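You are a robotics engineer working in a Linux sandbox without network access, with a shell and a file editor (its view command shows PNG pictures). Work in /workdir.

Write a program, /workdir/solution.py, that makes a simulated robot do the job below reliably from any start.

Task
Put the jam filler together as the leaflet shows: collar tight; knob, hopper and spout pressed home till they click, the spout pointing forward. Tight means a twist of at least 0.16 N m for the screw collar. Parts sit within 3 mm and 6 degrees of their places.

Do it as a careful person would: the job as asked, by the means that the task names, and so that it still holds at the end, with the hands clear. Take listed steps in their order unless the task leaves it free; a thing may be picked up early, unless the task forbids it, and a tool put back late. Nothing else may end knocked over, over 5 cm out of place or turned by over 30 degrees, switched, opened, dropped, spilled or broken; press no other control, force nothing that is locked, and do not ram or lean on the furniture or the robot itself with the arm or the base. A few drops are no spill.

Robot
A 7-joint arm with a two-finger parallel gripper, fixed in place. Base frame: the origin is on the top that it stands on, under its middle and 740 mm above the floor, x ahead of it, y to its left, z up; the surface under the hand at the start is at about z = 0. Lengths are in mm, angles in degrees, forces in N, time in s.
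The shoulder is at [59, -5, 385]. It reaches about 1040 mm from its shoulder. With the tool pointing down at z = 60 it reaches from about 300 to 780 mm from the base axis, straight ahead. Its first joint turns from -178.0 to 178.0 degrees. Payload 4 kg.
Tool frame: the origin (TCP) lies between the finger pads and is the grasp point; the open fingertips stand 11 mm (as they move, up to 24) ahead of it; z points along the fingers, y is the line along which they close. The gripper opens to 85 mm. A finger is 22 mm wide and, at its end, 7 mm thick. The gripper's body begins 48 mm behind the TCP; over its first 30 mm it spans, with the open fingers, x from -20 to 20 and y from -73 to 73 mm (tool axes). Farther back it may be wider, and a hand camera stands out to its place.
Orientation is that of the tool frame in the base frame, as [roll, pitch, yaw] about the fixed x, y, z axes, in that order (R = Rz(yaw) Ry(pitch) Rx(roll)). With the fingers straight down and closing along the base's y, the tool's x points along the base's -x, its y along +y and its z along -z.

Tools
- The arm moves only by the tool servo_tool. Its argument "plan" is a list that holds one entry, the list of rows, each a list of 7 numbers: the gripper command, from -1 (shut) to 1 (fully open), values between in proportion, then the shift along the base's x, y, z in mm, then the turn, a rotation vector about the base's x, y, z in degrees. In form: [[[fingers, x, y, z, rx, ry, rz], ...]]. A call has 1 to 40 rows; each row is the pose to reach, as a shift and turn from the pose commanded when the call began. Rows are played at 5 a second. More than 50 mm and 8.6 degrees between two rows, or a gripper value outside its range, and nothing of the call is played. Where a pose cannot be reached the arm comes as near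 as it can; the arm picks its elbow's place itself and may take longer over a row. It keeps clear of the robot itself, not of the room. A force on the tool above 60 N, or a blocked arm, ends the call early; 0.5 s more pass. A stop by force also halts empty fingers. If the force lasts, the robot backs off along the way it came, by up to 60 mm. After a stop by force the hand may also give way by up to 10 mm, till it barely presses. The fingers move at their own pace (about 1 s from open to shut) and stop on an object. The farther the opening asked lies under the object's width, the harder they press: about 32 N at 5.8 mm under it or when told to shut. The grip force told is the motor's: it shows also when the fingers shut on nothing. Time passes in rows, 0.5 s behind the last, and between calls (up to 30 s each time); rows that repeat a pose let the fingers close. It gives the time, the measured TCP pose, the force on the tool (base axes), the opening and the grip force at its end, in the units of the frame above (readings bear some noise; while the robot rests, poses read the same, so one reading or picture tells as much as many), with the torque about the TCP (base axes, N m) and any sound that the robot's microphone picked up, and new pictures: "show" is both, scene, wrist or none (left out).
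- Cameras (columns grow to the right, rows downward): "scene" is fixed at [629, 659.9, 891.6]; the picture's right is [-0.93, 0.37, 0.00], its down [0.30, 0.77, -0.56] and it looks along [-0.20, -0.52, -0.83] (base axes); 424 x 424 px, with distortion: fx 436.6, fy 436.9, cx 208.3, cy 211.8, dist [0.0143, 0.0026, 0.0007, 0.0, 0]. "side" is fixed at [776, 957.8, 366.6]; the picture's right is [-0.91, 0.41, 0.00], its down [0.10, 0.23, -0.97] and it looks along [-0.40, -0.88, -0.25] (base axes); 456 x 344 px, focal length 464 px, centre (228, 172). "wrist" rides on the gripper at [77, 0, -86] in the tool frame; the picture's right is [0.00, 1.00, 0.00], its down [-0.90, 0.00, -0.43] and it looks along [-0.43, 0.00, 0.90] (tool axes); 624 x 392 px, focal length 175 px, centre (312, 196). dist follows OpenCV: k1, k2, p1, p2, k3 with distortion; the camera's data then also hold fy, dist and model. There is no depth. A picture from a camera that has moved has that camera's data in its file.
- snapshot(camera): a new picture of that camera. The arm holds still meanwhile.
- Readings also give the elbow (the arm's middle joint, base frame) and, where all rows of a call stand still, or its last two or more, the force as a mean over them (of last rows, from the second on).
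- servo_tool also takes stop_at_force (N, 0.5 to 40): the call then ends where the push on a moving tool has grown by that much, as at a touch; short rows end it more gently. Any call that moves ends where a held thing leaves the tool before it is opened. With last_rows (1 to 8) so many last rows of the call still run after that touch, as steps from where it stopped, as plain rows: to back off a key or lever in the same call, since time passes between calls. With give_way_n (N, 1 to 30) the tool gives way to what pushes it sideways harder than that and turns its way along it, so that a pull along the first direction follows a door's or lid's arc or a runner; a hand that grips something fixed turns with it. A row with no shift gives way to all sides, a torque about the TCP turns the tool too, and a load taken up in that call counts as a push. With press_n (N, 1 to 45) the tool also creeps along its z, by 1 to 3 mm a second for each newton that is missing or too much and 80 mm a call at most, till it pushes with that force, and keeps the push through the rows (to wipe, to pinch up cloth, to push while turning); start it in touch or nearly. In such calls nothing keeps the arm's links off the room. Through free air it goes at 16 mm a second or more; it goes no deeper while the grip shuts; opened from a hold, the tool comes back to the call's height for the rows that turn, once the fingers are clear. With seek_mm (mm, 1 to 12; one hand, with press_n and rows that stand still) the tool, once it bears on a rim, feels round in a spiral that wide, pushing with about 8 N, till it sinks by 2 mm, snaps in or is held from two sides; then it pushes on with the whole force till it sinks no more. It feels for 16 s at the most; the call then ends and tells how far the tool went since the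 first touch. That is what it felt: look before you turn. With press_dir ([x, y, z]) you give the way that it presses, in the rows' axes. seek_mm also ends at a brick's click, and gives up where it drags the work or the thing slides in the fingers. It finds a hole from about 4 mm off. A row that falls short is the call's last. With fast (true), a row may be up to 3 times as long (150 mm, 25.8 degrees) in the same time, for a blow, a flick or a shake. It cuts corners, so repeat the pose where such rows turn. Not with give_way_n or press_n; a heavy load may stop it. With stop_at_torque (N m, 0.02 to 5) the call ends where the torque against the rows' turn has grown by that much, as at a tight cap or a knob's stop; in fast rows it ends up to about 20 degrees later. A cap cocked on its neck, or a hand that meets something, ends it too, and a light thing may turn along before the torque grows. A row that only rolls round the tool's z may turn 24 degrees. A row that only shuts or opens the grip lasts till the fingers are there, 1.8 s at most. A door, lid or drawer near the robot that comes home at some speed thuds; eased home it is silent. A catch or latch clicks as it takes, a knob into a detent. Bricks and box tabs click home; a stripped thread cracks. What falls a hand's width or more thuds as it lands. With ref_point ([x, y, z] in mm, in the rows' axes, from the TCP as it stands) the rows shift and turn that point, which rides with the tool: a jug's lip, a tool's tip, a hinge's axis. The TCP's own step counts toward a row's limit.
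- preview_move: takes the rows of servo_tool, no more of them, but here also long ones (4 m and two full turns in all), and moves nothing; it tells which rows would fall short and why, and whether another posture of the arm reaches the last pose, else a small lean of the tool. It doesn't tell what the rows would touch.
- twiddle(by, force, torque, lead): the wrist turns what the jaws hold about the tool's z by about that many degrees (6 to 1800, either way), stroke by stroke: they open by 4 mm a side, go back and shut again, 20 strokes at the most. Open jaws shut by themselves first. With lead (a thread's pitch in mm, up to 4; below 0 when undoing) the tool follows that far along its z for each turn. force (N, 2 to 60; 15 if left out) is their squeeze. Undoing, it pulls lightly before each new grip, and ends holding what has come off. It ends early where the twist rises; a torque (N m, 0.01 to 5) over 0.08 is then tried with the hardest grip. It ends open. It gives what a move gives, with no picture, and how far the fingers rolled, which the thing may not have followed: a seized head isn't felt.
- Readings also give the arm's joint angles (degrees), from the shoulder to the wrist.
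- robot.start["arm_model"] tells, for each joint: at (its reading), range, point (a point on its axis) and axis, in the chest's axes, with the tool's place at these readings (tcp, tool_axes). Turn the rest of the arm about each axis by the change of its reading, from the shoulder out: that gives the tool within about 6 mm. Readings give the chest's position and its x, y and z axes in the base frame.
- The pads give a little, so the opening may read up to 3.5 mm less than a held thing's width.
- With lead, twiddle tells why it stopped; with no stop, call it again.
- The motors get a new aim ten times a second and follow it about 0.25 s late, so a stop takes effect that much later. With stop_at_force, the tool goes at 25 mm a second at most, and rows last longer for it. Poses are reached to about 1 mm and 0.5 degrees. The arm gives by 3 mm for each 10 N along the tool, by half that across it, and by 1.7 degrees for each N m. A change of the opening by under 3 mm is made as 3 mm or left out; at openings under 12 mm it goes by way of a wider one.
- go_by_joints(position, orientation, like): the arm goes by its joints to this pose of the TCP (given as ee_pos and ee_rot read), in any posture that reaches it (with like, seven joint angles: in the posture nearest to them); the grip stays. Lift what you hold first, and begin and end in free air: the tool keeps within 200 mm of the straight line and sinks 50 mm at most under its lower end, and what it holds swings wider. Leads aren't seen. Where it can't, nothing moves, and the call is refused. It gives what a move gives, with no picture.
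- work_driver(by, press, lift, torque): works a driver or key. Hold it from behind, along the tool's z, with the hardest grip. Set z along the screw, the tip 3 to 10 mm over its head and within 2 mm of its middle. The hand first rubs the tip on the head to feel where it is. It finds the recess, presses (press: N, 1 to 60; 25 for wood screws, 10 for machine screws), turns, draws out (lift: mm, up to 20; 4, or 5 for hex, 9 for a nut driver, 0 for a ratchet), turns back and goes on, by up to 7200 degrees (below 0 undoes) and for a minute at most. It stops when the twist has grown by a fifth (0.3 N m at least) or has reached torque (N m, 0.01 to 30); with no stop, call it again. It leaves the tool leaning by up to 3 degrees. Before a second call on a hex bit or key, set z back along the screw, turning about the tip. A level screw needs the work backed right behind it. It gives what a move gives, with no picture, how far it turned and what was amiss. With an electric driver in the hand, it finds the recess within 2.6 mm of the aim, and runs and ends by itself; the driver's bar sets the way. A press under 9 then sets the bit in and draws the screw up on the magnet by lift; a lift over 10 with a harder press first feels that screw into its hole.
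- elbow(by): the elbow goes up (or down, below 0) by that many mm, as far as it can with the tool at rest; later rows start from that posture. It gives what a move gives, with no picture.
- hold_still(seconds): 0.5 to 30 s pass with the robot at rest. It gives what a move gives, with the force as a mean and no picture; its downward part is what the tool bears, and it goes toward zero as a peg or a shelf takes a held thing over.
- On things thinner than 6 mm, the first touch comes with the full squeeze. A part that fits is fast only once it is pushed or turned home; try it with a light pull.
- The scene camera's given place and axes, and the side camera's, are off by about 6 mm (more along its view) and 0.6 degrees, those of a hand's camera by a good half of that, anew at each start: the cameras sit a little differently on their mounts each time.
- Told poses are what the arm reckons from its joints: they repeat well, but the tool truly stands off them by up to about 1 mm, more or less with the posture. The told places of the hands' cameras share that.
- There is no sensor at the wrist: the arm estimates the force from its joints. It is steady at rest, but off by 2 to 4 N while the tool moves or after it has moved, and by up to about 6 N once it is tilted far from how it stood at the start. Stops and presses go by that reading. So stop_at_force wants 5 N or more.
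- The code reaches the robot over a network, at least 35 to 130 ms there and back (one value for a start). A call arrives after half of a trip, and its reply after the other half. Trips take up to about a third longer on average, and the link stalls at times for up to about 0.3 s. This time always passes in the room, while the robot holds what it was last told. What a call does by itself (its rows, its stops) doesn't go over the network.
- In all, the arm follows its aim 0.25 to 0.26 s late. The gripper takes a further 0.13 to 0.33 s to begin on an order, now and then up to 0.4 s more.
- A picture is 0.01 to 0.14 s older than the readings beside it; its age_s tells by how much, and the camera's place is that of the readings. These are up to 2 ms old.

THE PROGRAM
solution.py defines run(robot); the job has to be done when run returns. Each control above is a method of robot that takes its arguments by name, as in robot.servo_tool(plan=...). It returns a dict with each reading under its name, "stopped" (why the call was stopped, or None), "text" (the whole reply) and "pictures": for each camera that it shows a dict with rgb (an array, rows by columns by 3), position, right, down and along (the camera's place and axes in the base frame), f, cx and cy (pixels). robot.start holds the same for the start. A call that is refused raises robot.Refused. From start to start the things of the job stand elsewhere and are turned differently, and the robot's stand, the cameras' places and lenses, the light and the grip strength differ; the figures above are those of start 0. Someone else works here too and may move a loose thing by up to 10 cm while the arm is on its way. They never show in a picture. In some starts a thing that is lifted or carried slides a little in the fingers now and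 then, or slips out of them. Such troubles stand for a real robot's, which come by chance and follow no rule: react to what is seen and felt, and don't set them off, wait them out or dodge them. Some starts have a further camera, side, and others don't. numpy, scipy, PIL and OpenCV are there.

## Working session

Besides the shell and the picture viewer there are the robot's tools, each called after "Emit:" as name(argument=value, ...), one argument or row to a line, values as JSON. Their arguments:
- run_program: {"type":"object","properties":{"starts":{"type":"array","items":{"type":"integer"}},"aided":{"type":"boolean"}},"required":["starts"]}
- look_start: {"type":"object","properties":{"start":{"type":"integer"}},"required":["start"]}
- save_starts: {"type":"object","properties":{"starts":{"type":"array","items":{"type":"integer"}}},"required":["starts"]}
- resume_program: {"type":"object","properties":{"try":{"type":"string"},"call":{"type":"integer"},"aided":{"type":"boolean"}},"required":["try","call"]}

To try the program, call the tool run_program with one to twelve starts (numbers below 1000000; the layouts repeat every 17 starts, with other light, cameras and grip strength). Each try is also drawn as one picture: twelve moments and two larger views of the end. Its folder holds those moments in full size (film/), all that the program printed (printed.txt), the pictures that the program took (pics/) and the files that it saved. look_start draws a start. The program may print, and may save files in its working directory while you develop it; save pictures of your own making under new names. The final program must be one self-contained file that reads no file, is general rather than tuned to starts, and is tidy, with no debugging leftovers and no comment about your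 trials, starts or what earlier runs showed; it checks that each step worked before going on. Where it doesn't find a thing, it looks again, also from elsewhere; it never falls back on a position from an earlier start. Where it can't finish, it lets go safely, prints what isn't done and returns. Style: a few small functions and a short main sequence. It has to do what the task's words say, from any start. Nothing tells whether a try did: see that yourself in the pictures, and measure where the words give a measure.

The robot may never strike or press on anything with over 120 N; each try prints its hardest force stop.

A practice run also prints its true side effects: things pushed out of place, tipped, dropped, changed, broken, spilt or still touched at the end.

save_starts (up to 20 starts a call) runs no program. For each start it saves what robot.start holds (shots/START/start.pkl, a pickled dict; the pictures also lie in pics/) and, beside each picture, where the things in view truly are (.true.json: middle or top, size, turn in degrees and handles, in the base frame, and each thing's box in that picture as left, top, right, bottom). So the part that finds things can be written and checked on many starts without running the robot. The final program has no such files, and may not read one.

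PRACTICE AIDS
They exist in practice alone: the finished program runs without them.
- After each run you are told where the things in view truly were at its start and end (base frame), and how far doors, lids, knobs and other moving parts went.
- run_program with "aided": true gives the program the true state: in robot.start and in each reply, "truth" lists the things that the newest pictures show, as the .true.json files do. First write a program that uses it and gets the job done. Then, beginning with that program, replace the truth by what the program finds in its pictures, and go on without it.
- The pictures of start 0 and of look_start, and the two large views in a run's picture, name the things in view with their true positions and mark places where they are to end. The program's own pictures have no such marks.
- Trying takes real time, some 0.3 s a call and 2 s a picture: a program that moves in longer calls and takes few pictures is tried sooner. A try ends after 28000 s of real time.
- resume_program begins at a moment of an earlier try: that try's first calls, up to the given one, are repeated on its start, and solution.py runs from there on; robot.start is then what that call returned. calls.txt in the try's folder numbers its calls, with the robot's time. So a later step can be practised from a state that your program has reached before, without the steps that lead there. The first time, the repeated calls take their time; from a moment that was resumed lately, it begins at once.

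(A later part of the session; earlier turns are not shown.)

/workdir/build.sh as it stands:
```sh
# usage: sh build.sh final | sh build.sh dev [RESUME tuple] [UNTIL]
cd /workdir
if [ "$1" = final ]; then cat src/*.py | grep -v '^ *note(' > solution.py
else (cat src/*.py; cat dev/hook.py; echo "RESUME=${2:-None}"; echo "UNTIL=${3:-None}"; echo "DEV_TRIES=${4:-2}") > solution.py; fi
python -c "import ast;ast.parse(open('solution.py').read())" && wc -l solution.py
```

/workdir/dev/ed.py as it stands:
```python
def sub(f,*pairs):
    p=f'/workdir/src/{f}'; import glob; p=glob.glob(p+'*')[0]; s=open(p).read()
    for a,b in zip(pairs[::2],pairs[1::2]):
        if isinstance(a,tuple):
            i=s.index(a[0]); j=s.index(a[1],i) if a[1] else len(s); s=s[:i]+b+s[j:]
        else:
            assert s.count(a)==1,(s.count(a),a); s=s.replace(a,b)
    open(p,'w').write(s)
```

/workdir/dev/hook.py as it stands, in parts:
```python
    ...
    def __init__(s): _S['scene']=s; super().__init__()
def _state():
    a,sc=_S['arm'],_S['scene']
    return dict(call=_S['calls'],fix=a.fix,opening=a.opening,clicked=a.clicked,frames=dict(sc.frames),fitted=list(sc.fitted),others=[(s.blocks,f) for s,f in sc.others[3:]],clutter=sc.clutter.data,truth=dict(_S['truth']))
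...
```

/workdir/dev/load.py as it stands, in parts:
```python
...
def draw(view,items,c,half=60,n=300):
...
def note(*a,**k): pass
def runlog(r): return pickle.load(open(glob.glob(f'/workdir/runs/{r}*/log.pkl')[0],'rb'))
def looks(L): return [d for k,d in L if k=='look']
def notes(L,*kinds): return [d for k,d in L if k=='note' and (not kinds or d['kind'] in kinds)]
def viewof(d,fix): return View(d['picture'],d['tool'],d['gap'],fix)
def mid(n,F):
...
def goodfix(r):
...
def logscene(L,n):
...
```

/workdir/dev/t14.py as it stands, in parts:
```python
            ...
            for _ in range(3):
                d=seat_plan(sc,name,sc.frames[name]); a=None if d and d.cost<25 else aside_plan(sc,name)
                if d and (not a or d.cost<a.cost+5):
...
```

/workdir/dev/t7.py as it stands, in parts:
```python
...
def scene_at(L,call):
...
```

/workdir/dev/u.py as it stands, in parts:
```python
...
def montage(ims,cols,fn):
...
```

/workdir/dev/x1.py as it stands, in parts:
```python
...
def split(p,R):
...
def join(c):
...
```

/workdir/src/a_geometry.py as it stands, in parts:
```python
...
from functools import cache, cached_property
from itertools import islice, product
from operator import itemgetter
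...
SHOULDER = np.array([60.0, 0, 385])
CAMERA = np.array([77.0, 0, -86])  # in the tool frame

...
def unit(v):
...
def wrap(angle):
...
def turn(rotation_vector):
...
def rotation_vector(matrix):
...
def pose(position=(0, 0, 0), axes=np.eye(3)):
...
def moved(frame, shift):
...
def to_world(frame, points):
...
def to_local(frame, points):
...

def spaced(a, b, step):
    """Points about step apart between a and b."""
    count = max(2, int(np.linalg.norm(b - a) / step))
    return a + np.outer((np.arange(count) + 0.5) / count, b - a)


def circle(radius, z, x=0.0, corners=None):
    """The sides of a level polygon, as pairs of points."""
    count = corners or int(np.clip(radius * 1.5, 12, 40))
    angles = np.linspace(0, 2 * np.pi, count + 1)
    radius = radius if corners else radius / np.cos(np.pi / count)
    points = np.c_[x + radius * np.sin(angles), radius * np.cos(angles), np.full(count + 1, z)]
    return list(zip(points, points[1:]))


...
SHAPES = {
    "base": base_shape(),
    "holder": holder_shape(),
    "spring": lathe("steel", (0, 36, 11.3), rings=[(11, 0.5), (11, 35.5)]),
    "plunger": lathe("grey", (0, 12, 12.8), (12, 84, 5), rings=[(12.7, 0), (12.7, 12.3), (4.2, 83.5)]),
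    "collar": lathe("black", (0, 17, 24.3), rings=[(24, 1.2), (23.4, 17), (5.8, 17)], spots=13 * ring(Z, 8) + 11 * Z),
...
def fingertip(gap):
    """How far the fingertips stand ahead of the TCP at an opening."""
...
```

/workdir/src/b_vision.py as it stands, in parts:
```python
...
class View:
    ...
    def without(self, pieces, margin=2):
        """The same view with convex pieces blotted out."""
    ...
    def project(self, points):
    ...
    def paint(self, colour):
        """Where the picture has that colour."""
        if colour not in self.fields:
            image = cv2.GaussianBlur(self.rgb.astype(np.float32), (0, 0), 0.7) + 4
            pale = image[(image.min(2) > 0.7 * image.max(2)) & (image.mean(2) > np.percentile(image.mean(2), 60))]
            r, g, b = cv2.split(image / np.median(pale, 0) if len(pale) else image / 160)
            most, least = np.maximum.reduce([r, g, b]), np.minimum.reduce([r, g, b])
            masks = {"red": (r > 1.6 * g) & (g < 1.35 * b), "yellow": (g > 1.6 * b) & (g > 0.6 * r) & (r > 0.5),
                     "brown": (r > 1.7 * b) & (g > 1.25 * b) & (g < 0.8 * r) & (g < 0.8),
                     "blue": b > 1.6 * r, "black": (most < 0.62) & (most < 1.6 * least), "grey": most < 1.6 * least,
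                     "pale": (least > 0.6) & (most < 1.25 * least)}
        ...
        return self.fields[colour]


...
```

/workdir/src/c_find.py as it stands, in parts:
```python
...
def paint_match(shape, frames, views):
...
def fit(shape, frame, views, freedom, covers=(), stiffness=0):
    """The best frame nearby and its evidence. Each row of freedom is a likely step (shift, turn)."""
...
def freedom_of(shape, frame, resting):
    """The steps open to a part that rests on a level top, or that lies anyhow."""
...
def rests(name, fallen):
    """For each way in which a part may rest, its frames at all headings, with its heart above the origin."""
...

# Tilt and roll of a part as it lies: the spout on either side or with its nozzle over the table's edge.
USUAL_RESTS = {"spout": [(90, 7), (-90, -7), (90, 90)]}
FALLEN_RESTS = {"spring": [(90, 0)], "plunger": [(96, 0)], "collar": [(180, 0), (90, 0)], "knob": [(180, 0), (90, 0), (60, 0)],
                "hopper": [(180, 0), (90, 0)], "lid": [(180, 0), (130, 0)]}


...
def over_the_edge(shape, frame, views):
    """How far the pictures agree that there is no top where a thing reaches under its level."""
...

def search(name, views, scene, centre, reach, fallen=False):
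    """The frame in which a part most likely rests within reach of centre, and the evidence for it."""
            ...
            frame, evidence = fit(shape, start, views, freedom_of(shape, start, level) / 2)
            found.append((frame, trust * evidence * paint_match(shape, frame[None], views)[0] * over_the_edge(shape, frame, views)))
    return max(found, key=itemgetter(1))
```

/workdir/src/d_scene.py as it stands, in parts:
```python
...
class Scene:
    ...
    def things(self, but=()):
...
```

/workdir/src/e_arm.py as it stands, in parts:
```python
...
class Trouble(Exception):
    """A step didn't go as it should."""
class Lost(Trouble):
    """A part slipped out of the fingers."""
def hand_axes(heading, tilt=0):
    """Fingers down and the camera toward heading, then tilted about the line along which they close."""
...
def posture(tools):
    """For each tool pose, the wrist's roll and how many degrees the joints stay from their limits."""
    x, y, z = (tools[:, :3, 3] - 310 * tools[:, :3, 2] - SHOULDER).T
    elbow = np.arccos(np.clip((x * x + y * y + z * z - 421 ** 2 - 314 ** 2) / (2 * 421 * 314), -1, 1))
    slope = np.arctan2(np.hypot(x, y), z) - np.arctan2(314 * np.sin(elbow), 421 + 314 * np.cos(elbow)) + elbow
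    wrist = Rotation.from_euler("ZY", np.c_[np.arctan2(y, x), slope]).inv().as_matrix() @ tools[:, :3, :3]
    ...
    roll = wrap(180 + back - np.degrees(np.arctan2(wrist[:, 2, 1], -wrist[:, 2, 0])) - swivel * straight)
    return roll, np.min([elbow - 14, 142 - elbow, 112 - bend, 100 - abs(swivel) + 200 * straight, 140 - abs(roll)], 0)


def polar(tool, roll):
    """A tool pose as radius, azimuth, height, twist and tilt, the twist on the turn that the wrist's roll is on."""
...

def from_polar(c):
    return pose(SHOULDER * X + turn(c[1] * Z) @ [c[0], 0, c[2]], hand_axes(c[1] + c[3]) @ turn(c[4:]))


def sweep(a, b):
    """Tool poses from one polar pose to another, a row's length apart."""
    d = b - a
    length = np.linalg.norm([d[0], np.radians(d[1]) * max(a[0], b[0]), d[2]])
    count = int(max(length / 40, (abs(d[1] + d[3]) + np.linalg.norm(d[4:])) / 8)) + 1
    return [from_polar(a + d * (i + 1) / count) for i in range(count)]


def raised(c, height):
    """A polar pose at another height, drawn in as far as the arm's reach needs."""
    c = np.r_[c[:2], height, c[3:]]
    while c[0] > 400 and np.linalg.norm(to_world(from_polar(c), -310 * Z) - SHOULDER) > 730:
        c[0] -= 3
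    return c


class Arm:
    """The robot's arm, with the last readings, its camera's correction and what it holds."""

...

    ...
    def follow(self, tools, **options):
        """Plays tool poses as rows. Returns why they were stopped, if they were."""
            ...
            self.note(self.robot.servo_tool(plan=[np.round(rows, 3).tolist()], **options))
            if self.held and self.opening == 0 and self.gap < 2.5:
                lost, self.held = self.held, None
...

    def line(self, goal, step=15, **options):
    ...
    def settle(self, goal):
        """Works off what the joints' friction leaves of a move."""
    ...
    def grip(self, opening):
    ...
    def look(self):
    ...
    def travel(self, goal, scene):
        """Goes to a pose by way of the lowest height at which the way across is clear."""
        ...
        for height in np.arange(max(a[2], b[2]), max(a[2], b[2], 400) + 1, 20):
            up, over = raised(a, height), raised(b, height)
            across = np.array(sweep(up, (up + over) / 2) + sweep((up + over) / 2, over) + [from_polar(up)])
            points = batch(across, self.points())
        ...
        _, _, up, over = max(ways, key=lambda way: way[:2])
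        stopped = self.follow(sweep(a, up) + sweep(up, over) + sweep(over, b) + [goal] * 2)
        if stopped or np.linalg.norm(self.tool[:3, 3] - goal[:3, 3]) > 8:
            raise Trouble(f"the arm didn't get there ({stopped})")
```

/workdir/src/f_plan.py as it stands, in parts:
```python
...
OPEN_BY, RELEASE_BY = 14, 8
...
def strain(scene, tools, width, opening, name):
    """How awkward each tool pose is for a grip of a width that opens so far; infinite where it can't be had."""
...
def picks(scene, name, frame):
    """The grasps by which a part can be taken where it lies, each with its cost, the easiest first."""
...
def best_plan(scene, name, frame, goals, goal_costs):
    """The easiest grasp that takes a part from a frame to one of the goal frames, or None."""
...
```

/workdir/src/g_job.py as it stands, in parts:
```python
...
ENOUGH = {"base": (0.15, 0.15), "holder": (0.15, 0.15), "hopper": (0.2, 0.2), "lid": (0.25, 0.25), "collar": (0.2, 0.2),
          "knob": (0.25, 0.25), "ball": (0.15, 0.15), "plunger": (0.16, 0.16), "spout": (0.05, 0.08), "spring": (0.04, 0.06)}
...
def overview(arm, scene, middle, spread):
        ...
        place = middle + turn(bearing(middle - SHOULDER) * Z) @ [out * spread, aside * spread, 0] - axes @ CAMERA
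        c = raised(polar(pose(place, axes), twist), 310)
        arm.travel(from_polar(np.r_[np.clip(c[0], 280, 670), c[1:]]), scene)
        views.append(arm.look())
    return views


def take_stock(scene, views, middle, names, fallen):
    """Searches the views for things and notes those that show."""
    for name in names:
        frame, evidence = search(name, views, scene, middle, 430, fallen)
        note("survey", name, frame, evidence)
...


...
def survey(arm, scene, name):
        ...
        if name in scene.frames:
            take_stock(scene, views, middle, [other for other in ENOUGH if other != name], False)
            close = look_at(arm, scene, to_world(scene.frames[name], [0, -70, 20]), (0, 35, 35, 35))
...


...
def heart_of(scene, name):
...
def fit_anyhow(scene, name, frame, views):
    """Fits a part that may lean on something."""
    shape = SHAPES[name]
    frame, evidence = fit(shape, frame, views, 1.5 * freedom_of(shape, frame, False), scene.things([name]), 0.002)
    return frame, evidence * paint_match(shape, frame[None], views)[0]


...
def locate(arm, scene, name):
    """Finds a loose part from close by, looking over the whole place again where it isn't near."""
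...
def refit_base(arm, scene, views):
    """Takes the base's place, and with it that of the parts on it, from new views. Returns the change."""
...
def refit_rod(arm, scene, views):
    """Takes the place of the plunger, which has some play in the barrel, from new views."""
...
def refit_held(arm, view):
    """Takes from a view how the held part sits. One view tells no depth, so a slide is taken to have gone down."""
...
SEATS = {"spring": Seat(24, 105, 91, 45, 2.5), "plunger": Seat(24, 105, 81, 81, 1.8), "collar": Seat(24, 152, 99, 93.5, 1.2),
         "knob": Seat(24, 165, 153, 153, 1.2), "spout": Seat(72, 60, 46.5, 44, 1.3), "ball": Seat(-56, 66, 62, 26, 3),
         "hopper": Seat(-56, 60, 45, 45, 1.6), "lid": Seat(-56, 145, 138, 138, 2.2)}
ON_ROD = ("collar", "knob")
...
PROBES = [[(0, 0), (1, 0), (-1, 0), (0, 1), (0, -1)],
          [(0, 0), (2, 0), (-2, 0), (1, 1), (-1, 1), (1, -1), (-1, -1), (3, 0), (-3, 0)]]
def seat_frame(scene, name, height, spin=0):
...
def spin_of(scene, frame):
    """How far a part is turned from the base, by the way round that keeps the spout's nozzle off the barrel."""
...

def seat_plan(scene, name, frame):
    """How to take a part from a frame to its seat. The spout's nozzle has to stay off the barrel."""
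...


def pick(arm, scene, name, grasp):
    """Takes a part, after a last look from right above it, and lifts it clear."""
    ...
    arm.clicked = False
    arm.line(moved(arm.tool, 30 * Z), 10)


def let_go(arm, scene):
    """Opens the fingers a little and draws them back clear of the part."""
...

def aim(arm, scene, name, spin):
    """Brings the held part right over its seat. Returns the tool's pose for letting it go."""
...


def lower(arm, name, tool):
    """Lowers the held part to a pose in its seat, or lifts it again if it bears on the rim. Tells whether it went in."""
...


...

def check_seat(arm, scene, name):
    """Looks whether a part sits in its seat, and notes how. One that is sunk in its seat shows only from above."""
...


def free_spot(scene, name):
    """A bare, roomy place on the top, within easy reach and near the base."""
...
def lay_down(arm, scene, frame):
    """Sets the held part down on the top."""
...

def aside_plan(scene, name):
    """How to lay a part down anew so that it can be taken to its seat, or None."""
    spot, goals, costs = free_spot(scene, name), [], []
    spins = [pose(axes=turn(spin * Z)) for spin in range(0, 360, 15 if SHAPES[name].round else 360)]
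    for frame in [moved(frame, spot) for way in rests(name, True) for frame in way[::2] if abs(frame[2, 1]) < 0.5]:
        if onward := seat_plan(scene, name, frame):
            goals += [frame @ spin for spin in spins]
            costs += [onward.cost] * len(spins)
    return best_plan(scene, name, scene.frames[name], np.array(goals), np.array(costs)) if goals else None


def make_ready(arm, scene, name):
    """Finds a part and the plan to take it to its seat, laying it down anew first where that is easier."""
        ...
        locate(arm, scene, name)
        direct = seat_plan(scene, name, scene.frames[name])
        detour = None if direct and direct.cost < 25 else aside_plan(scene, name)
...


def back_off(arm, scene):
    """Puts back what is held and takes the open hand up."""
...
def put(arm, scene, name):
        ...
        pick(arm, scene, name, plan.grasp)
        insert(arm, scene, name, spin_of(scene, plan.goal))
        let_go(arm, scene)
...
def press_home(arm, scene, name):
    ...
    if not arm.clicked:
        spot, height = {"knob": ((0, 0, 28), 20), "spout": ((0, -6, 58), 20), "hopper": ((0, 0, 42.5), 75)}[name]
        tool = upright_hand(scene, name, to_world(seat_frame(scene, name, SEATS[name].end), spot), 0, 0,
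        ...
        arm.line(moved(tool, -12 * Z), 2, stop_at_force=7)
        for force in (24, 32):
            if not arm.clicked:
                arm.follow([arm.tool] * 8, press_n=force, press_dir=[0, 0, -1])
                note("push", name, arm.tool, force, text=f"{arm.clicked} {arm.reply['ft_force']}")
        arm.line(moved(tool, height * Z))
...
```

```bash
cd /workdir; sed -n '/install spout/,$p' runs/021_start9/trace.txt | cut -c1-130; sed -n '/install spout/,/install ball/p' runs/021_start12/trace.txt | grep -v 'refit base' | cut -c1-130;  sed -n '/install spout/,/install ball/p' runs/021_start13/trace.txt | cut -c1-130
```

```text
--- 196 install spout
202 764s close spout 0.20 err [1.5 0.1 4.5] tilt 94/96 yaw 24.8 
208 783s close spout 0.22 err [1.3 0.5 4.8] tilt 95/96 yaw 15.2 
208 783s plan spout 13.85  tilt 53 width 20 rank 1.5
211 792s hover spout 0.31 err [-1.6  4.1  4.8] tilt 95/96 yaw 16.1 d [-2.9  3.6  0. ] 
221 818s held spout 0.24 err [-3.4 -0.7  2.8] tilt 0/2 yaw -4.8 d [1.1 0.3 3.5] 19.9
221 818s refit base 0.31 err [ 1.1 -0.1  1.7] tilt 0/0 yaw 0.4 
223 822s held spout 0.22 err [-3.  -1.4  2.2] tilt 0/2 yaw -5.2 d [0.2 0.1 0.1] 19.9
223 822s refit base 0.29 err [ 1.1 -0.1  1.8] tilt 0/0 yaw 0.4 
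228 832s lower spout 14.44  True [1.  0.2] [-0.2, -1.5, -0.6]
233 840s lower spout 14.44  True [0.1 0.4] [-0.1, -1.5, 1.2]
238 849s lower spout 14.34  True [0.2 0.1] [-0.1, -0.4, 0.2]
242 855s lower spout 14.34  True [ 0.7 -0.1] [-2.8, -2.2, 0.3]
247 864s lower spout 14.44  True [-0.   0.2] [-0.4, -1.5, 2.1]
250 871s held spout 0.26 err [-2.6 -1.6  2.1] tilt 0/1 yaw -5.0 d [0.1 0.1 0.1] 19.9
250 872s refit base 0.32 err [ 0.9 -0.2  1.7] tilt 0/0 yaw 0.4 
252 875s held spout 0.23 err [-3.1 -0.3  2.7] tilt 0/1 yaw -4.8 d [-0.3  0.1  0. ] 19.9
252 876s refit base 0.28 err [ 0.9 -0.2  1.7] tilt 0/0 yaw 0.4 
254 880s lower spout 14.39  True [ 0.2 -0.3] [0.7, -1.8, 1.1]
259 889s lower spout 14.39  True [-0.2  0.3] [-1.1, -3.7, -0.7]
264 897s lower spout 14.49  True [ 0.1 -0. ] [-0.7, -0.7, 0.9]
269 905s lower spout 14.29  True [-0.2  0. ] [-1.3, -1.9, 0.3]
274 913s lower spout 14.49  True [ 0.5 -1.4] [-1.5, -2.4, 1.9]
279 922s lower spout 14.59  True [ 0.  -0.6] [-0.1, -1.9, -0.5]
284 930s lower spout 14.69  True [-1.7 -0.3] [0.6, -0.6, 1.4]
289 938s lower spout 13.79  True [-0.4  0. ] [-3.6, -2.4, 1.2]
294 947s lower spout 14.69  True [1.  0.1] [-1.6, -2.4, -0.2]
spout: the spout doesn't go in
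309 995s close spout 0.25 err [2.4 0.4 5.9] tilt 97/99 yaw -4.2 
309 996s plan spout 15.29  tilt 53 width 23 rank 1.5
312 1007s hover spout 0.44 err [-4.4  3.4  5.9] tilt 97/99 yaw -4.9 d [-6.8  3.1  0. ] 
spout: the spout isn't where it was
320 1031s close spout 0.24 err [2.3 0.3 5.9] tilt 98/99 yaw -3.0 
320 1031s plan spout 15.53  tilt 53 width 23 rank 1.5
323 1044s hover spout 0.43 err [-4.3  3.8  5.9] tilt 98/99 yaw -3.6 d [-6.6  3.5  0. ] 
spout: the spout isn't where it was
Not done: install spout, install ball, install hopper, install lid
--- 172 install spout
178 740s close spout 0.25 err [-3.6  2.1 -0.5] tilt 83/81 yaw -3.9 
178 752s aside spout 17.26  width 22 rank 0.5
181 768s hover spout 0.33 err [-2.4  1.4 -0.5] tilt 83/81 yaw -3.9 d [ 1.3 -0.7  0. ] 
198 805s close spout 0.22 err [ 1.1  0.5 -0.9] tilt 91/90 yaw -7.1 
198 806s plan spout 11.41  tilt 45 width 23 rank 1.5
201 816s hover spout 0.34 err [ 2.9 -0.2 -0.9] tilt 91/90 yaw -6.0 d [ 1.9 -0.7  0. ] 
209 837s held spout 0.39 err [-1.6  0.2 -0.7] tilt 0/1 yaw 0.2 d [ 0.1 -1.3 -0.1] 22.9
211 842s held spout 0.41 err [-1.8 -0.5 -1.6] tilt 0/1 yaw 0.9 d [ 0.  0. -0.] 22.9
216 852s lower spout 12.27  True [-0.2 -0.1] [2.5, -2.1, -1.1]
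221 861s lower spout 12.97  True [-0.1 -0.1] [1.8, -0.3, 1.0]
226 870s lower spout 10.07  True [ 0.2 -0.2] [2.1, -0.2, -1.8]
231 878s lower spout 11.27  True [-0.5 -0.5] [1.7, -0.3, -1.7]
236 887s lower spout 11.27  True [ 0.1 -0. ] [1.9, -0.8, -2.2]
239 894s held spout 0.38 err [-1.1  0.6 -0.8] tilt 0/3 yaw -1.1 d [-0.2  1.1  0.1] 22.9
241 899s held spout 0.38 err [-1.7  1.3 -0.9] tilt 0/2 yaw -1.5 d [0.  0.2 0.1] 22.9
246 910s lower spout -1.06  False [-0.1 -0.1] [2.1, -0.1, 0.6]
252 924s seated spout 0.32 err [-1.2  0.2 -2.2] tilt 4/4 yaw 2.0 d [-0.8 -1.3 -1.4] paint 0.46
261      * ['heard: snap'] None [297.2, 552.3, 124.3] 0.0
261 944s push spout 24.00  True [-0.2, -5.7, 24.3]
266 959s seated spout 0.31 err [-2.8  1.   0.8] tilt 1/0 yaw 1.4 d [-1.  -0.6  1.5] paint 0.48
--- 266 install ball
--- 171 install spout
177 710s close spout 0.10 err [-13.7   2.   -4.4] tilt 88/90 yaw 2.4 
183 730s close spout 0.14 err [ 0.5 -2.6 -0.7] tilt 91/90 yaw 0.3 
spout: the spout can't be grasped where it lies
191 769s close spout 0.14 err [ 0.3 -1.7  0. ] tilt 90/90 yaw 0.1 
spout: the spout can't be grasped where it lies
199 813s close spout 0.16 err [-0.1 -2.2 -0. ] tilt 91/90 yaw 0.8 
spout: the spout can't be grasped where it lies
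Not done: install spout, install ball, install hopper, install lid
```

```bash
cd /workdir; cat > /tmp/v.py <<'E'
exec(open('/workdir/dev/load.py').read())
import os
ims=[]
for f in sorted(glob.glob('runs/02[01]_start*')):
    r=os.path.basename(f); L=runlog(r); D=looks(L)
    for n in notes(L,'seated','push'):
        if n['name']=='spout':
            T=n['truth']; sc=logscene(L,n); B=sc.frames['base']
            if n['kind']=='seated': print(r,n['call'],'est spin %.1f true %.1f'%(spin_of(sc,n['frame']),wrap(T['spout']['yaw']-T['base']['yaw'])),'tilt',T['spout']['tilt'],'local',to_local(pose(T['base']['centre'],turn(T['base']['yaw']*Z)),np.array(T['spout']['centre'])))
            else:
                rep=[d for k,d in L if k=='move' and d['call']==n['call']][0]['reply']
                print('      push',n['value'],'tip local',to_local(B,to_world(n['frame'],fingertip(0)*Z)),'tool z',n['frame'][:3,2]@B[:3,:3],'x',(n['frame'][:3,0]@B[:3,:3]).round(1),'F',np.array(rep['ft_force'])@B[:3,:3],'snap' in rep['text'])
        if n['name']=='ball' and n['kind']=='seated':
            v=viewof([d for d in D if d['call']==n['call']][0],n['fix']); ims.append(draw(v,[],mid('ball',n['frame']),35,200))
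            px=v.project(mid('ball',n['frame'])).round().astype(int); im=v.rgb.astype(float); pale=im[(im.min(2)>.7*im.max(2))&(im.mean(2)>np.percentile(im.mean(2),60))]
            print(r,'ball rgb',(im[px[1]-2:px[1]+3,px[0]-2:px[0]+3].mean((0,1))+4)/(np.median(pale,0)+4))
montage(ims,6,'v/a.png')
E
python /tmp/v.py
```

```text
020_start1 202 est spin 27.2 true 26.0 tilt 2 local [ 85.42 -23.51  22.  ]
020_start1 220 est spin 0.1 true 1.0 tilt 4 local [ 73.48 -26.72  21.  ]
      push 24 tip local [ 69.13  -4.58 100.85] tool z [-0.09  0.   -1.  ] x [-1.   0.   0.1] F [ 8.02 -1.31 25.1 ] False
      push 32 tip local [69.86 -2.09 99.26] tool z [-0.09  0.01 -1.  ] x [-1.   0.   0.1] F [10.6  -0.18 31.3 ] True
020_start1 235 est spin 1.7 true 1.0 tilt 0 local [ 73.46 -25.72  21.  ]
020_start1 ball rgb [0.67 0.56 0.22]
020_start3 245 est spin 8.6 true 7.0 tilt 4 local [ 76.69 -27.05  21.  ]
020_start3 262 est spin 1.2 true 0.0 tilt 4 local [ 73.69 -26.89  21.  ]
      push 24 tip local [70.53 -1.76 98.34] tool z [-0.09  0.01 -1.  ] x [-1.  -0.   0.1] F [ 1.69  1.5  23.4 ] True
020_start3 276 est spin 1.7 true 1.0 tilt 0 local [ 72.75 -25.84  21.  ]
020_start3 ball rgb [0.76 0.65 0.34]
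020_start4 202 est spin 13.0 true 12.0 tilt 4 local [ 78.49 -27.58  21.  ]
020_start4 220 est spin -0.8 true -1.0 tilt 4 local [ 71.42 -27.58  21.  ]
      push 24 tip local [ 71.2   -5.39 101.22] tool z [-0.09  0.01 -1.  ] x [-1.  -0.   0.1] F [ 2.77 -4.31 22.8 ] False
      push 32 tip local [ 72.12  -4.   100.32] tool z [-0.09  0.01 -1.  ] x [-1.  -0.   0.1] F [ 6.65 -2.96 29.9 ] True
020_start4 235 est spin -0.5 true -1.0 tilt 0 local [ 72.12 -26.87  21.  ]
020_start4 ball rgb [0.73 0.61 0.29]
021_start12 252 est spin 0.2 true -2.0 tilt 4 local [ 72.64 -27.84  21.  ]
      push 24 tip local [ 69.64  -3.19 100.07] tool z [-0.1   0.01 -1.  ] x [-1.   0.   0.1] F [ 5.68 -0.49 24.3 ] True
021_start12 266 est spin 0.5 true -1.0 tilt 0 local [ 72.69 -26.84  21.  ]
021_start12 ball rgb [0.75 0.63 0.33]
021_start5 357 est spin 30.3 true 29.0 tilt 4 local [ 86.7  -23.95  21.  ]
021_start5 375 est spin 0.3 true -1.0 tilt 4 local [ 73.33 -27.72  21.  ]
      push 24 tip local [74.25 -6.56 99.89] tool z [-0.08 -0.01 -1.  ] x [ 1.   0.  -0.1] F [-6.86  3.84 23.1 ] False
      push 32 tip local [74.32 -6.81 99.59] tool z [-0.08 -0.01 -1.  ] x [ 1.   0.  -0.1] F [-10.71   5.75  33.2 ] False
021_start5 390 est spin -1.1 true -2.0 tilt 4 local [ 71.91 -27.74  21.  ]
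      push 24 tip local [74.76 -7.03 99.36] tool z [-0.08 -0.   -1.  ] x [ 1.   0.  -0.1] F [-4.81  3.81 23.6 ] False
      push 32 tip local [75.07 -7.   99.06] tool z [-0.09 -0.   -1.  ] x [ 1.   0.  -0.1] F [-8.45  5.79 33.5 ] False
021_start5 407 est spin -3.7 true -4.0 tilt 0 local [ 71.89 -26.33  21.  ]
021_start5 ball rgb [0.47 0.4  0.17]
```

View /workdir/v/a.png

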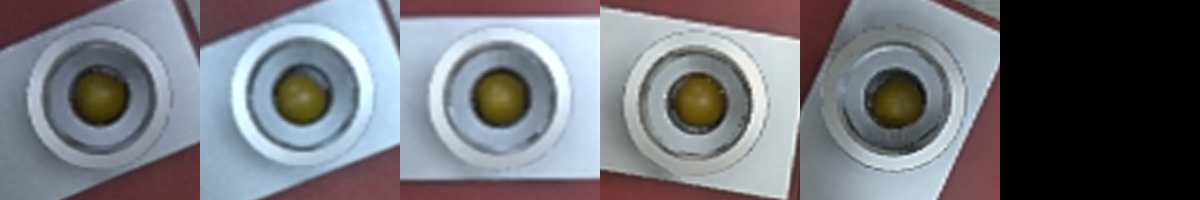

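```bash
cd /workdir; cat > /tmp/e1.py <<'E'
exec(open('/workdir/dev/ed.py').read())
sub('b_','(g > 0.6 * r) & (r > 0.5)','(g > 0.7 * r) & (r > 0.3)')
sub('c_','''# Tilt and roll of a part as it lies: the spout on either side or with its nozzle over the table's edge.
USUAL_RESTS = {"spout": [(90, 7), (-90, -7), (90, 90)]}
FALLEN_RESTS = {"spring": [(90, 0)], "plunger": [(96, 0)], "collar": [(180, 0), (90, 0)], "knob": [(180, 0), (90, 0), (60, 0)],
                "hopper": [(180, 0), (90, 0)], "lid": [(180, 0), (130, 0)]}
''','''# Tilt and roll of a part as it lies: the spout on either side or with its nozzle over the table's edge.
USUAL_RESTS = {"spout": [(90, 7), (90, 173), (90, 60), (90, 120)]}
FALLEN_RESTS = {"spring": [(90, 0)], "plunger": [(96, 0)], "collar": [(180, 0), (90, 0)], "knob": [(180, 0), (90, 0), (60, 0)],
                "hopper": [(180, 0), (90, 0)], "lid": [(180, 0), (130, 0)]}
''',
'def search(','''def stands_out(shape, frame, views):
    """How much of the glinting detail round a steel part is the part's own; about 1 where nearly all of it is."""
    if shape.colour != "steel":
        return 1
    pieces, detail = [to_world(frame, piece) for piece in shape.pieces], np.full(2, 1e-6)
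    for view in views:
        scale = view.focal[0] / np.linalg.norm(view.eye - frame[:3, 3])
        detail += [(view.paint("steel") * (1 - view.without(pieces, int(margin * scale + 1.5)).free)).sum() for margin in (2, 22)]
    return np.clip((detail[0] / detail[1] - 0.35) / 0.4, 0.1, 1.2)


def likeness(shape, frame, views, scene):
    """How well all but the edges fits a part at a frame. The parts are laid out near the base."""
    away = np.linalg.norm((frame - scene.frames.get("base", frame))[:2, 3])
    return (paint_match(shape, frame[None], views)[0] * over_the_edge(shape, frame, views) * stands_out(shape, frame, views)
            * np.interp(away, (350, 430), (1, 0.5 if shape.colour in ("steel", "grey") else 1)))


def search(''',
'trust * evidence * paint_match(shape, frame[None], views)[0] * over_the_edge(shape, frame, views)))','trust * evidence * likeness(shape, frame, views, scene)))')
sub('a_','''CAMERA = np''','''HAND, REACH = 310, 726  # from the wrist to the TCP, and at most from the shoulder to the wrist
CAMERA = np''','from itertools import islice, product','from itertools import count, islice, product',
('def spaced','def circle'),'''def spaced(a, b, step):
    """Points about step apart between a and b."""
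    number = max(2, int(np.linalg.norm(b - a) / step))
    return a + np.outer((np.arange(number) + 0.5) / number, b - a)


''')
s=open('/workdir/src/a_geometry.py').read(); open('/workdir/src/a_geometry.py','w').write(s.replace('import count, islice','import islice').replace('number = max(2','count = max(2').replace('np.arange(number) + 0.5) / number','np.arange(count) + 0.5) / count'))
sub('e_','''    """For each tool pose, the wrist's roll and how many degrees the joints stay from their limits."""
    x, y, z = (tools[:, :3, 3] - 310 * tools[:, :3, 2] - SHOULDER).T
    elbow = np.arccos(np.clip((x * x + y * y + z * z - 421 ** 2 - 314 ** 2) / (2 * 421 * 314), -1, 1))
''','''    """For each tool pose, the wrist's roll and about how many degrees the joints stay from their limits."""
    x, y, z = (tools[:, :3, 3] - HAND * tools[:, :3, 2] - SHOULDER).T
    stretch = np.sqrt(x * x + y * y + z * z)
    elbow = np.arccos(np.clip((stretch ** 2 - 421 ** 2 - 314 ** 2) / (2 * 421 * 314), -1, 1))
''','[elbow - 14, 142','[(REACH - 3 - stretch) / 2, 142',
('def from_polar','class Arm'),'''def from_polar(c):
    """The tool pose, drawn in as far as the arm's reach needs."""
    out = turn(c[1] * Z) @ X
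    tool = pose(SHOULDER * X + c[0] * out + c[2] * Z, hand_axes(c[1] + c[3]) @ turn(c[4:]))
    wrist = to_world(tool, -HAND * Z) - SHOULDER
    return moved(tool, out * min(np.sqrt(max(REACH ** 2 - wrist @ wrist + (wrist @ out) ** 2, 0)) - wrist @ out, 0))


def sweep(a, b):
    """Tool poses from one polar pose to another, a row's length apart."""
    d = b - a
    length = np.linalg.norm([d[0], np.radians(d[1]) * max(a[0], b[0]), d[2]])
    fewest = int(max(length / 40, (abs(d[1] + d[3]) + np.linalg.norm(d[4:])) / 8)) + 1
    for count in range(fewest, 3 * fewest + 3):
        tools = [from_polar(c) for c in np.linspace(a, b, count + 1)]
        if np.linalg.norm(np.diff(tools, axis=0)[:, :3, 3], axis=1).max() < 42:
            break
    return tools[1:]


''',
'''            if self.held and self.opening == 0 and self.gap < 2.5:''','''            if self.held and (self.gap < 2.5 or "left the tool" in (self.reply["stopped"] or "")):''',
'up, over = raised(a, height), raised(b, height)','up, over = (np.r_[c[:2], height, c[3:]] for c in (a, b))',
'across = np.array(sweep(up, (up + over) / 2) + sweep((up + over) / 2, over) + [from_polar(up)])','across = np.array([from_polar(up)] + sweep(up, (up + over) / 2) + sweep((up + over) / 2, over))',
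'''        stopped = self.follow(sweep(a, up) + sweep(up, over) + sweep(over, b) + [goal] * 2)
        if stopped or np.linalg.norm(self.tool[:3, 3] - goal[:3, 3]) > 8:
            raise Trouble(f"the arm didn't get there ({stopped})")
''','''        stopped = self.follow(sweep(a, up) + sweep(up, over) + sweep(over, b) + [from_polar(b)] * 2)
        if stopped or np.linalg.norm((self.tool - from_polar(b))[:3, 3]) > 8:
            raise Trouble(f"the arm didn't get there ({stopped or 'out of reach'})")
''')
sub('g_','''        c = raised(polar(pose(place, axes), twist), 310)
        arm.travel(from_polar(np.r_[np.clip(c[0], 280, 670), c[1:]]), scene)
''','''        c = polar(pose(place, axes), twist)
        arm.travel(from_polar(np.r_[np.clip(c[0], 280, 670), c[1], 310, c[3:]]), scene)
''',
'''    shape = SHAPES[name]
    frame, evidence = fit(shape, frame, views, 1.5 * freedom_of(shape, frame, False), scene.things([name]), 0.002)
    return frame, evidence * paint_match(shape, frame[None], views)[0]
''','''    shape = SHAPES[name]
    frame, evidence = fit(shape, frame, views, 1.5 * freedom_of(shape, frame, False), scene.things([name]), 0.002)
    return frame, evidence * likeness(shape, frame, views, scene)
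''',
'take_stock(scene, views, middle, [other for other in ENOUGH if other != name], False)','take_stock(scene, views, heart_of(scene, name), [other for other in ENOUGH if other != name], False)',
'search(name, views, scene, middle, 430, fallen)','search(name, views, scene, middle, 480 if fallen else 400, fallen)',
('def seat_plan','def pick('),'''def seats(scene, name):
    """The frames in which a part may be let go in its seat, and their costs. The spout's nozzle has to stay off the barrel."""
    spins = np.arange(-45, 196, 15) if name == "spout" else np.arange(0, 360, 15)
    return (np.array([seat_frame(scene, name, SEATS[name].free, spin) for spin in spins]),
            (name == "spout") * ((spins != 0) * 3 + abs(spins) / 60))


''',
'''    arm.line(moved(arm.tool, 30 * Z), 10)


def let_go''','''    if arm.line(moved(arm.tool, 12 * Z), 4, stop_at_force=12):
        let_go(arm, scene)
        raise Trouble(f"the {name} is stuck")
    arm.line(moved(arm.tool, 20 * Z), 10)


def let_go''',
('def aim(','def lower'),'''def seat_tool(arm, scene, name):
    """The easiest tool pose for letting go of the part in its seat, the way that it sits in the fingers."""
    frames, costs = seats(scene, name)
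    tools = frames @ np.linalg.inv(arm.hold)
    costs = (costs + np.minimum(strain(scene, tools, arm.gap, arm.gap + RELEASE_BY, name), 60) + 100 * (posture(tools)[1] < 0)
             + np.linalg.norm(rotation_vector(tools[:, :3, :3] @ arm.tool[:3, :3].T), axis=1) / 60)
    return tools[costs.argmin()]


def aim(arm, scene, name):
    """Brings the held part right over its seat. Returns the tool's pose for letting it go."""
    depth = SEATS[name].mouth - SEATS[name].free
    arm.travel(moved(seat_tool(arm, scene, name), (depth + 55) * Z), scene)
    for height in (14, 3):
        view = arm.look()
        refit_held(arm, view)
        refit_base(arm, scene, [view])
        tool = seat_tool(arm, scene, name)
        if name in ON_ROD:
            refit_rod(arm, scene, [view])
            tool = moved(tool, (to_world(scene.frames["plunger"], 84 * Z) - to_world(tool @ arm.hold, 0 * Z)) * [1, 1, 0])
        above = moved(tool, (depth + height) * Z)
        near = np.linalg.norm((tool - arm.tool)[:2, 3]) < 10 and np.abs(tool - arm.tool)[:3, :3].max() < 0.35
        arm.line(above) if near else arm.travel(above, scene)
    return tool


''',
('def lower','def check_seat'),'''def lower(arm, name, tool, feel):
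    """Lowers the held part to a pose in its seat, feeling round if told to, or lifts it again. Tells whether it went in."""
    depth = SEATS[name].mouth - SEATS[name].free
    arm.settle(moved(tool, (depth + 3) * Z))
    heights = [*np.arange(depth + 1, max(depth - 9, -1), -2), *np.arange(depth - 11, -1, -4), -1.5, -1.5]
    arm.follow([moved(tool, height * Z) for height in heights], stop_at_force=7)
    note("lower", name, arm.tool @ arm.hold, arm.tool[2, 3] - tool[2, 3], text=f"{bool(arm.reply['stopped'])} {(arm.tool - tool)[:2, 3].round(1)} {arm.reply['ft_force']}")
    if feel and arm.tool[2, 3] - tool[2, 3] > min(7, depth / 2):
        arm.follow([arm.tool] * 2, press_n=9, press_dir=[0, 0, -1], seek_mm=4)
        note("seek", name, arm.tool @ arm.hold, arm.tool[2, 3] - tool[2, 3], text=f"{(arm.tool - tool)[:2, 3].round(1)} {arm.reply['ft_force']} {arm.reply['text'][arm.reply['text'].find('chest axes') + 70:]}")
    if arm.tool[2, 3] - tool[2, 3] <= min(7, depth / 2):
        return True
    arm.line(moved(arm.tool, (tool[2, 3] + depth + 4 - arm.tool[2, 3]) * Z))
    return False


def insert(arm, scene, name):
    """Gets the held part into its seat."""
    for probes in PROBES:
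        tool = aim(arm, scene, name)
        aside = unit(np.array([np.cross(tool[:3, 1], -Z), tool[:3, 1] * [1, 1, 0]])) * SEATS[name].play
        if any(lower(arm, name, moved(tool, probe @ aside), not probe.any()) for probe in np.array(probes)):
            return
    raise Trouble(f"the {name} doesn't go in")


''',
('def aside_plan','def make_ready'),'''def aside_plan(scene, name):
    """How to lay a part down anew, if need be from a little above the top, so that it can be taken to its seat; or None."""
    spot, goals, costs = free_spot(scene, name), [], []
    ways = [(spin, 0) for spin in range(0, 360, 15)] if SHAPES[name].round else [(0, rise) for rise in (0, 4, 8, 12, 16)]
    for frame in [moved(frame, spot) for way in rests(name, True) for frame in way[::2] if abs(frame[2, 1]) < 0.5]:
        if onward := best_plan(scene, name, frame, *seats(scene, name)):
            goals += [moved(frame @ pose(axes=turn(spin * Z)), rise * Z) for spin, rise in ways]
            costs += [onward.cost + rise / 2 for _, rise in ways]
    return best_plan(scene, name, scene.frames[name], np.array(goals), np.array(costs)) if goals else None


''',
'direct = seat_plan(scene, name, scene.frames[name])','direct = best_plan(scene, name, scene.frames[name], *seats(scene, name))',
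'insert(arm, scene, name, spin_of(scene, plan.goal))','insert(arm, scene, name)',
'''((0, -6, 58), 20)''','''((0, -5, 58), 20)''',
'''                arm.follow([arm.tool] * 8, press_n=force, press_dir=[0, 0, -1])
''','''                arm.follow([moved(arm.tool, share * upright) for share in np.linspace(0, 1, 8)], press_n=force, press_dir=[0, 0, -1])
''',
'''        for force in (24, 32):''','''        upright = 2.5 * scene.frames["base"][:3, 1] * (name == "spout")  # the loose spout sags toward its nozzle
        for force in (24, 32):''')
E
python /tmp/e1.py; sed -i 's/seat_plan(sc,name,sc.frames\[name\])/best_plan(sc,name,sc.frames[name],*seats(sc,name))/' dev/t14.py
cat > /tmp/v.py <<'E'
exec(open('/workdir/dev/t7.py').read().split("if __name__")[0])
L=runlog('021_start13'); D=looks(L)
for call in (177,183,199):
    sc=scene_at(L,call); k=[i for i,d in enumerate(D) if d['call']==call][0]; V=[viewof(d,goodfix('021_start13')) for d in D[k-2:k+1]]; t=time.time()
    F,e=search('spout',V,sc,heart_of(sc,'spout'),60,True); sc.frames['spout']=F; print(e,mid('spout',F),F[2,:3],time.time()-t)
    print(len(picks(sc,'spout',F))); a=aside_plan(sc,'spout')
    if a: print(a.cost,a.grasp.width,a.grasp.cost,a.goal[2],(F@a.grasp.tool)[:3,2],(a.goal@a.grasp.tool)[:3,2],time.time()-t)
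E
python /tmp/v.py; cat dev/t1.py | head -30
```

```text
0.1118843900728008 [390.88 734.32 -14.79] [-0.39  0.92  0.05] 7.957309246063232
0
0.12172373591478176 [392.97 730.35 -14.54] [-0.47  0.88 -0.03] 7.017776250839233
0
0.13601593281571783 [393.17 730.7  -14.33] [-0.48  0.88 -0.01] 6.996623992919922
0
exec(open('/workdir/dev/load.py').read())
import data
FIX=pickle.load(open('/workdir/dev/fix.pkl','rb'))
for s in eval(sys.argv[1]):
    S,T=data.survey(s); V=[View(p,toolof(l),l['finger_gap'],FIX[s]) for p,l in S]
    c=np.mean([l['ee_pos'] for p,l in S],0); out=[]
    sc=Scene()
    P,miss,sine=triangulate(feature_matches(V)); lf=find_leaflet(P[(abs(miss)<1)&(sine>.12)]); sc.others=STAND+lf
    cache=f'/workdir/dev/fr{s}.pkl'
    names=['base','holder','hopper','lid','collar','knob','ball','plunger','spout','spring']
    if len(sys.argv)>2:
        sc.frames=pickle.load(open(cache,'rb')); names=sys.argv[2].split(',')
        for n in names: sc.frames.pop(n,None)
    for n in names:
        F,e=search(n,V,sc,c,420); sc.frames[n]=F; d=np.linalg.norm(mid(n,F)-T[n]['centre'])
        if n in('spout','spring','plunger') or d>10: out.append(f"{n[:4]} {d:.1f} {e:.2f}"+(f" tilt {angle_between(F[:3,2],Z):.0f}/{T[n]['tilt']}" if n=='spout' else ''))
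    if len(sys.argv)==2: pickle.dump(sc.frames,open(cache,'wb'))
    print(s,' | '.join(out),flush=True)
```

```bash
cd /workdir; cat > /tmp/v.py <<'E'
exec(open('/workdir/dev/t7.py').read().split("if __name__")[0])
L=runlog('021_start13'); D=looks(L)
for call in (183,199):
    sc=scene_at(L,call); F=sc.frames['spout']; print(to_world(F,25*Z),F[:3,2]); t=time.time()
    del sc.frames['hopper']
    P=picks(sc,'spout',F); print(len(P),[(round(c,1),g.width,g.cost,(F@g.tool)[:3,2].round(2).tolist()) for c,g in P[:6]]); a=aside_plan(sc,'spout')
    if a: print(a.cost,a.grasp.width,a.grasp.cost,a.goal[2],(F@a.grasp.tool)[:3,2],(a.goal@a.grasp.tool)[:3,2],time.time()-t)
V=[viewof(d,goodfix('021_start13')) for d in D if 180<d['call']<200]
montage([draw(v,[(SHAPES['spout'],F)],mid('spout',F),90,300) for v in V[-4:]],4,'v/a.png')
E
python /tmp/v.py
```

```text
[381.72 729.93   9.42] [0.12 0.99 0.03]
52 [(np.float64(3.7), 22, 0.5, [0.15, 0.39, -0.91]), (np.float64(3.8), 21, 0.5, [0.05, 0.41, -0.91]), (np.float64(3.8), 22, 0.5, [0.14, 0.27, -0.95]), (np.float64(3.9), 20, 0.5, [-0.05, 0.42, -0.91]), (np.float64(4.1), 21, 0.5, [0.06, 0.52, -0.85]), (np.float64(4.1), 21, 0.5, [0.04, 0.28, -0.96])]
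[379.76 729.27  10.8 ] [0.15 0.99 0.  ]
70 [(np.float64(3.7), 23, 0.5, [0.14, 0.37, -0.92]), (np.float64(3.7), 23, 0.5, [0.04, 0.38, -0.92]), (np.float64(3.8), 22, 0.5, [0.23, 0.36, -0.9]), (np.float64(3.9), 22, 0.5, [0.22, 0.23, -0.95]), (np.float64(3.9), 23, 0.5, [-0.05, 0.4, -0.92]), (np.float64(4.0), 23, 0.5, [0.12, 0.25, -0.96])]
30.466003663147042 22 1.0 [-0.99  0.12  0.   19.05] [-0.15  0.41 -0.9 ] [-0.5   0.51 -0.7 ] 13.853468179702759
```

View /workdir/v/a.png

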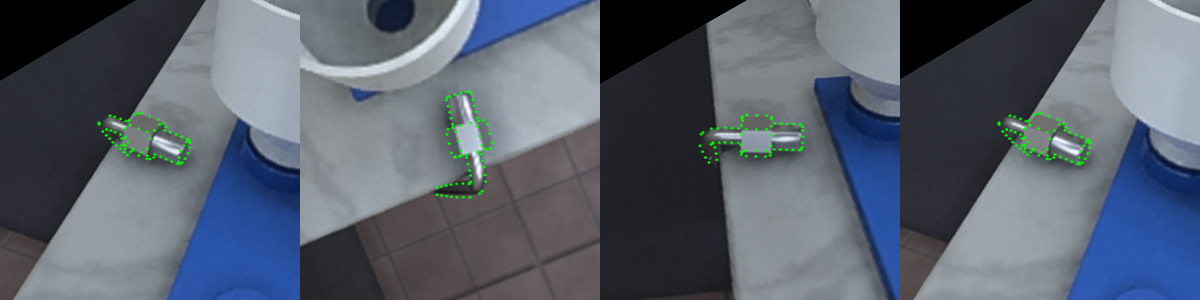

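```bash
cd /workdir; cat > /tmp/e1.py <<'E'
exec(open('/workdir/dev/ed.py').read())
sub('g_',('def aside_plan','def back_off'),'''def aside_plan(scene, name):
    """How to lay a part down anew so that it can be taken to its seat, or None. The spout may be let go just above the top."""
    shape, spot, goals, costs = SHAPES[name], free_spot(scene, name), [], []
    ways = list(product(range(0, 360, 15), [0]) if shape.round else product((-12, 0, 12), range(0, 21, 4)))
    for frame in [moved(frame, spot) for way in rests(name, True) for frame in way[::2] if abs(frame[2, 1]) < 0.5]:
        onward = best_plan(scene, name, frame, *seats(scene, name))
        for spin, rise in ways if onward else ():
            goal = moved(frame @ pose(axes=turn(spin * Z)), rise * Z)
            if to_world(goal, shape.skin)[:, 2].min() > -1.5:
                goals.append(goal)
                costs.append(onward.cost + rise / 2 + (not shape.round) * abs(spin) / 6)
    return best_plan(scene, name, scene.frames[name], np.array(goals), np.array(costs)) if goals else None


def set_aside(arm, scene, name, plan):
    if not plan:
        raise Trouble(f"the {name} can't be grasped where it lies")
    note("aside", name, plan.goal, plan.cost, text=f"width {plan.grasp.width} rank {plan.grasp.cost} z {to_world(plan.goal, SHAPES[name].skin)[:, 2].min():.1f}")
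    pick(arm, scene, name, plan.grasp)
    lay_down(arm, scene, plan.goal)


def part_in_the_way(scene, name):
    """The loose part without which there would be most ways to grasp another."""
    def ways_without(other):
        emptier = copy(scene)
        emptier.frames = {key: frame for key, frame in scene.frames.items() if key != other}
        return len(picks(emptier, name, scene.frames[name]))

    best = max([None, *(set(SEATS) & set(scene.frames) - scene.fitted - {name})], key=ways_without)
    if not best:
        raise Trouble(f"the {name} can't be grasped where it lies")
    return best


def make_ready(arm, scene, name):
    """Finds a part and the plan to take it to its seat, laying it down anew or making room for the hand where needed."""
    for _ in range(4):
        locate(arm, scene, name)
        direct = best_plan(scene, name, scene.frames[name], *seats(scene, name))
        detour = None if direct and direct.cost < 25 else aside_plan(scene, name)
        if direct and (not detour or direct.cost < detour.cost + 5):
            return direct
        if detour:
            set_aside(arm, scene, name, detour)
        else:
            other = part_in_the_way(scene, name)
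            locate(arm, scene, other)
            set_aside(arm, scene, other, aside_plan(scene, other))
    raise Trouble(f"the {name} doesn't come to lie so that it can be put in")


''')
E
python /tmp/e1.py
cat > /tmp/v.py <<'E'
exec(open('/workdir/dev/t7.py').read().split("if __name__")[0])
L=runlog('021_start13'); D=looks(L)
for call in (183,191,199):
    sc=scene_at(L,call); F=sc.frames['spout']; t=time.time(); o=part_in_the_way(sc,'spout'); a=aside_plan(sc,o); print(o,a.cost,a.goal[:3,3],a.goal[2,2],time.time()-t)
    sc.frames['hopper']=a.goal
    a=aside_plan(sc,'spout')
    if a: print(a.cost,a.grasp.width,a.grasp.cost,a.goal[2],(F@a.grasp.tool)[:3,2],(a.goal@a.grasp.tool)[:3,2],time.time()-t)
E
python /tmp/v.py > /tmp/a.txt 2>&1 &
cat > dev/t17.py <<'E'
# survey replay on logged runs (good calibration): python dev/t17.py runs names
exec(open('/workdir/dev/load.py').read())
import os
for f in sum([sorted(glob.glob(f'/workdir/runs/{r}*/log.pkl')) for r in sys.argv[1].split(',')],[]):
    r=f.split('/')[-2]; L=runlog(r); V=[viewof(d,goodfix(r)) for d in looks(L)[:7]]; out=[]
    for name in sys.argv[2].split(','):
        n=[n for n in notes(L,'survey') if n['name']==name][0]; sc=logscene(L,n); t=time.time()
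        F,e=search(name,V,sc,heart_of(sc,'base'),400); T=[d for k,d in L if k=='state'][0]['truth'][name]
        out.append('%s %.2f err %.1f %.0fs'%(name,e,np.linalg.norm(mid(name,F)-T['centre']),time.time()-t))
    print(r,' | '.join(out),flush=True)
E
python dev/t17.py 021 spout,spring; wait; cat /tmp/a.txt
```

```text
021_start0 spout 0.22 err 3.4 28s | spring 0.10 err 1.1 4s
021_start12 spout 0.25 err 4.1 23s | spring 0.20 err 1.9 3s
021_start13 spout 0.10 err 3.6 20s | spring 0.16 err 1.1 2s
021_start5 spout 0.19 err 3.7 18s | spring 0.16 err 0.9 3s
021_start7 spout 0.22 err 2.0 18s | spring 0.18 err 2.5 3s
021_start9 spout 0.10 err 10.7 20s | spring 0.14 err 1.2 2s
hopper 5.987538497159131 [ 85.39 541.63   0.8 ] 1.0 9.898831605911255
29.922419374884335 22 1.0 [ 0.95  0.33  0.   22.99] [ 0.24  0.38 -0.89] [ 0.69 -0.46 -0.56] 25.343989372253418
hopper 5.987538497159131 [ 85.39 541.63   0.8 ] 1.0 9.347388505935669
30.761313852118445 22 1.0 [-0.99  0.12  0.   19.05] [-0.11  0.5  -0.86] [-0.07  0.75 -0.65] 23.756218910217285
hopper 5.987538497159131 [ 85.39 541.63   0.8 ] 1.0 11.25403881072998
30.80927410962294 22 1.0 [-0.99  0.12  0.   19.05] [-0.11  0.53 -0.84] [-0.07  0.75 -0.65] 25.576660871505737
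```

```bash
cd /workdir; python - <<'E'
s=open('dev/hook.py').read()
s=s.replace("def _state():","""_aim=aim; _rng=np.random.default_rng(); _once=set()
def aim(arm,scene,name):
    if name in DROP and ('drop',name) not in _once:
        _once.add(('drop',name)); goal=moved(seat_tool(arm,scene,name),(SEATS[name].mouth-SEATS[name].free+55)*Z); u=_rng.uniform(.1,.6)
        a,b=polar(arm.tool,arm.roll),polar(goal,posture(goal[None])[0][0]); c=a+(b-a)*u; c[2]=max(b[2],a[2])
        arm.travel(from_polar(c),scene); arm.held=None; arm.grip(arm.gap+12); arm.note(arm.robot.hold_still(seconds=2)); print('DROPPED',name,'from',(arm.tool@arm.hold)[:3,3].round())
        raise Lost('dropped on purpose')
    tool=_aim(arm,scene,name)
    if OFFSET and name not in _once:
        _once.add(name); d=turn(_rng.uniform(0,360)*Z)@X*OFFSET; print('   0 offset',d.round(1)); return moved(tool,d)
    return tool
def _state():""")
open('dev/hook.py','w').write(s)
s=open('build.sh').read().replace('echo "DEV_TRIES=${4:-2}"','echo "DEV_TRIES=${4:-2}"; echo "OFFSET=${5:-0}"; echo "DROP=${6:-()}"'); open('build.sh','w').write(s)
E
sh build.sh dev None None 3 2.5
```

```text
1481 solution.py
```

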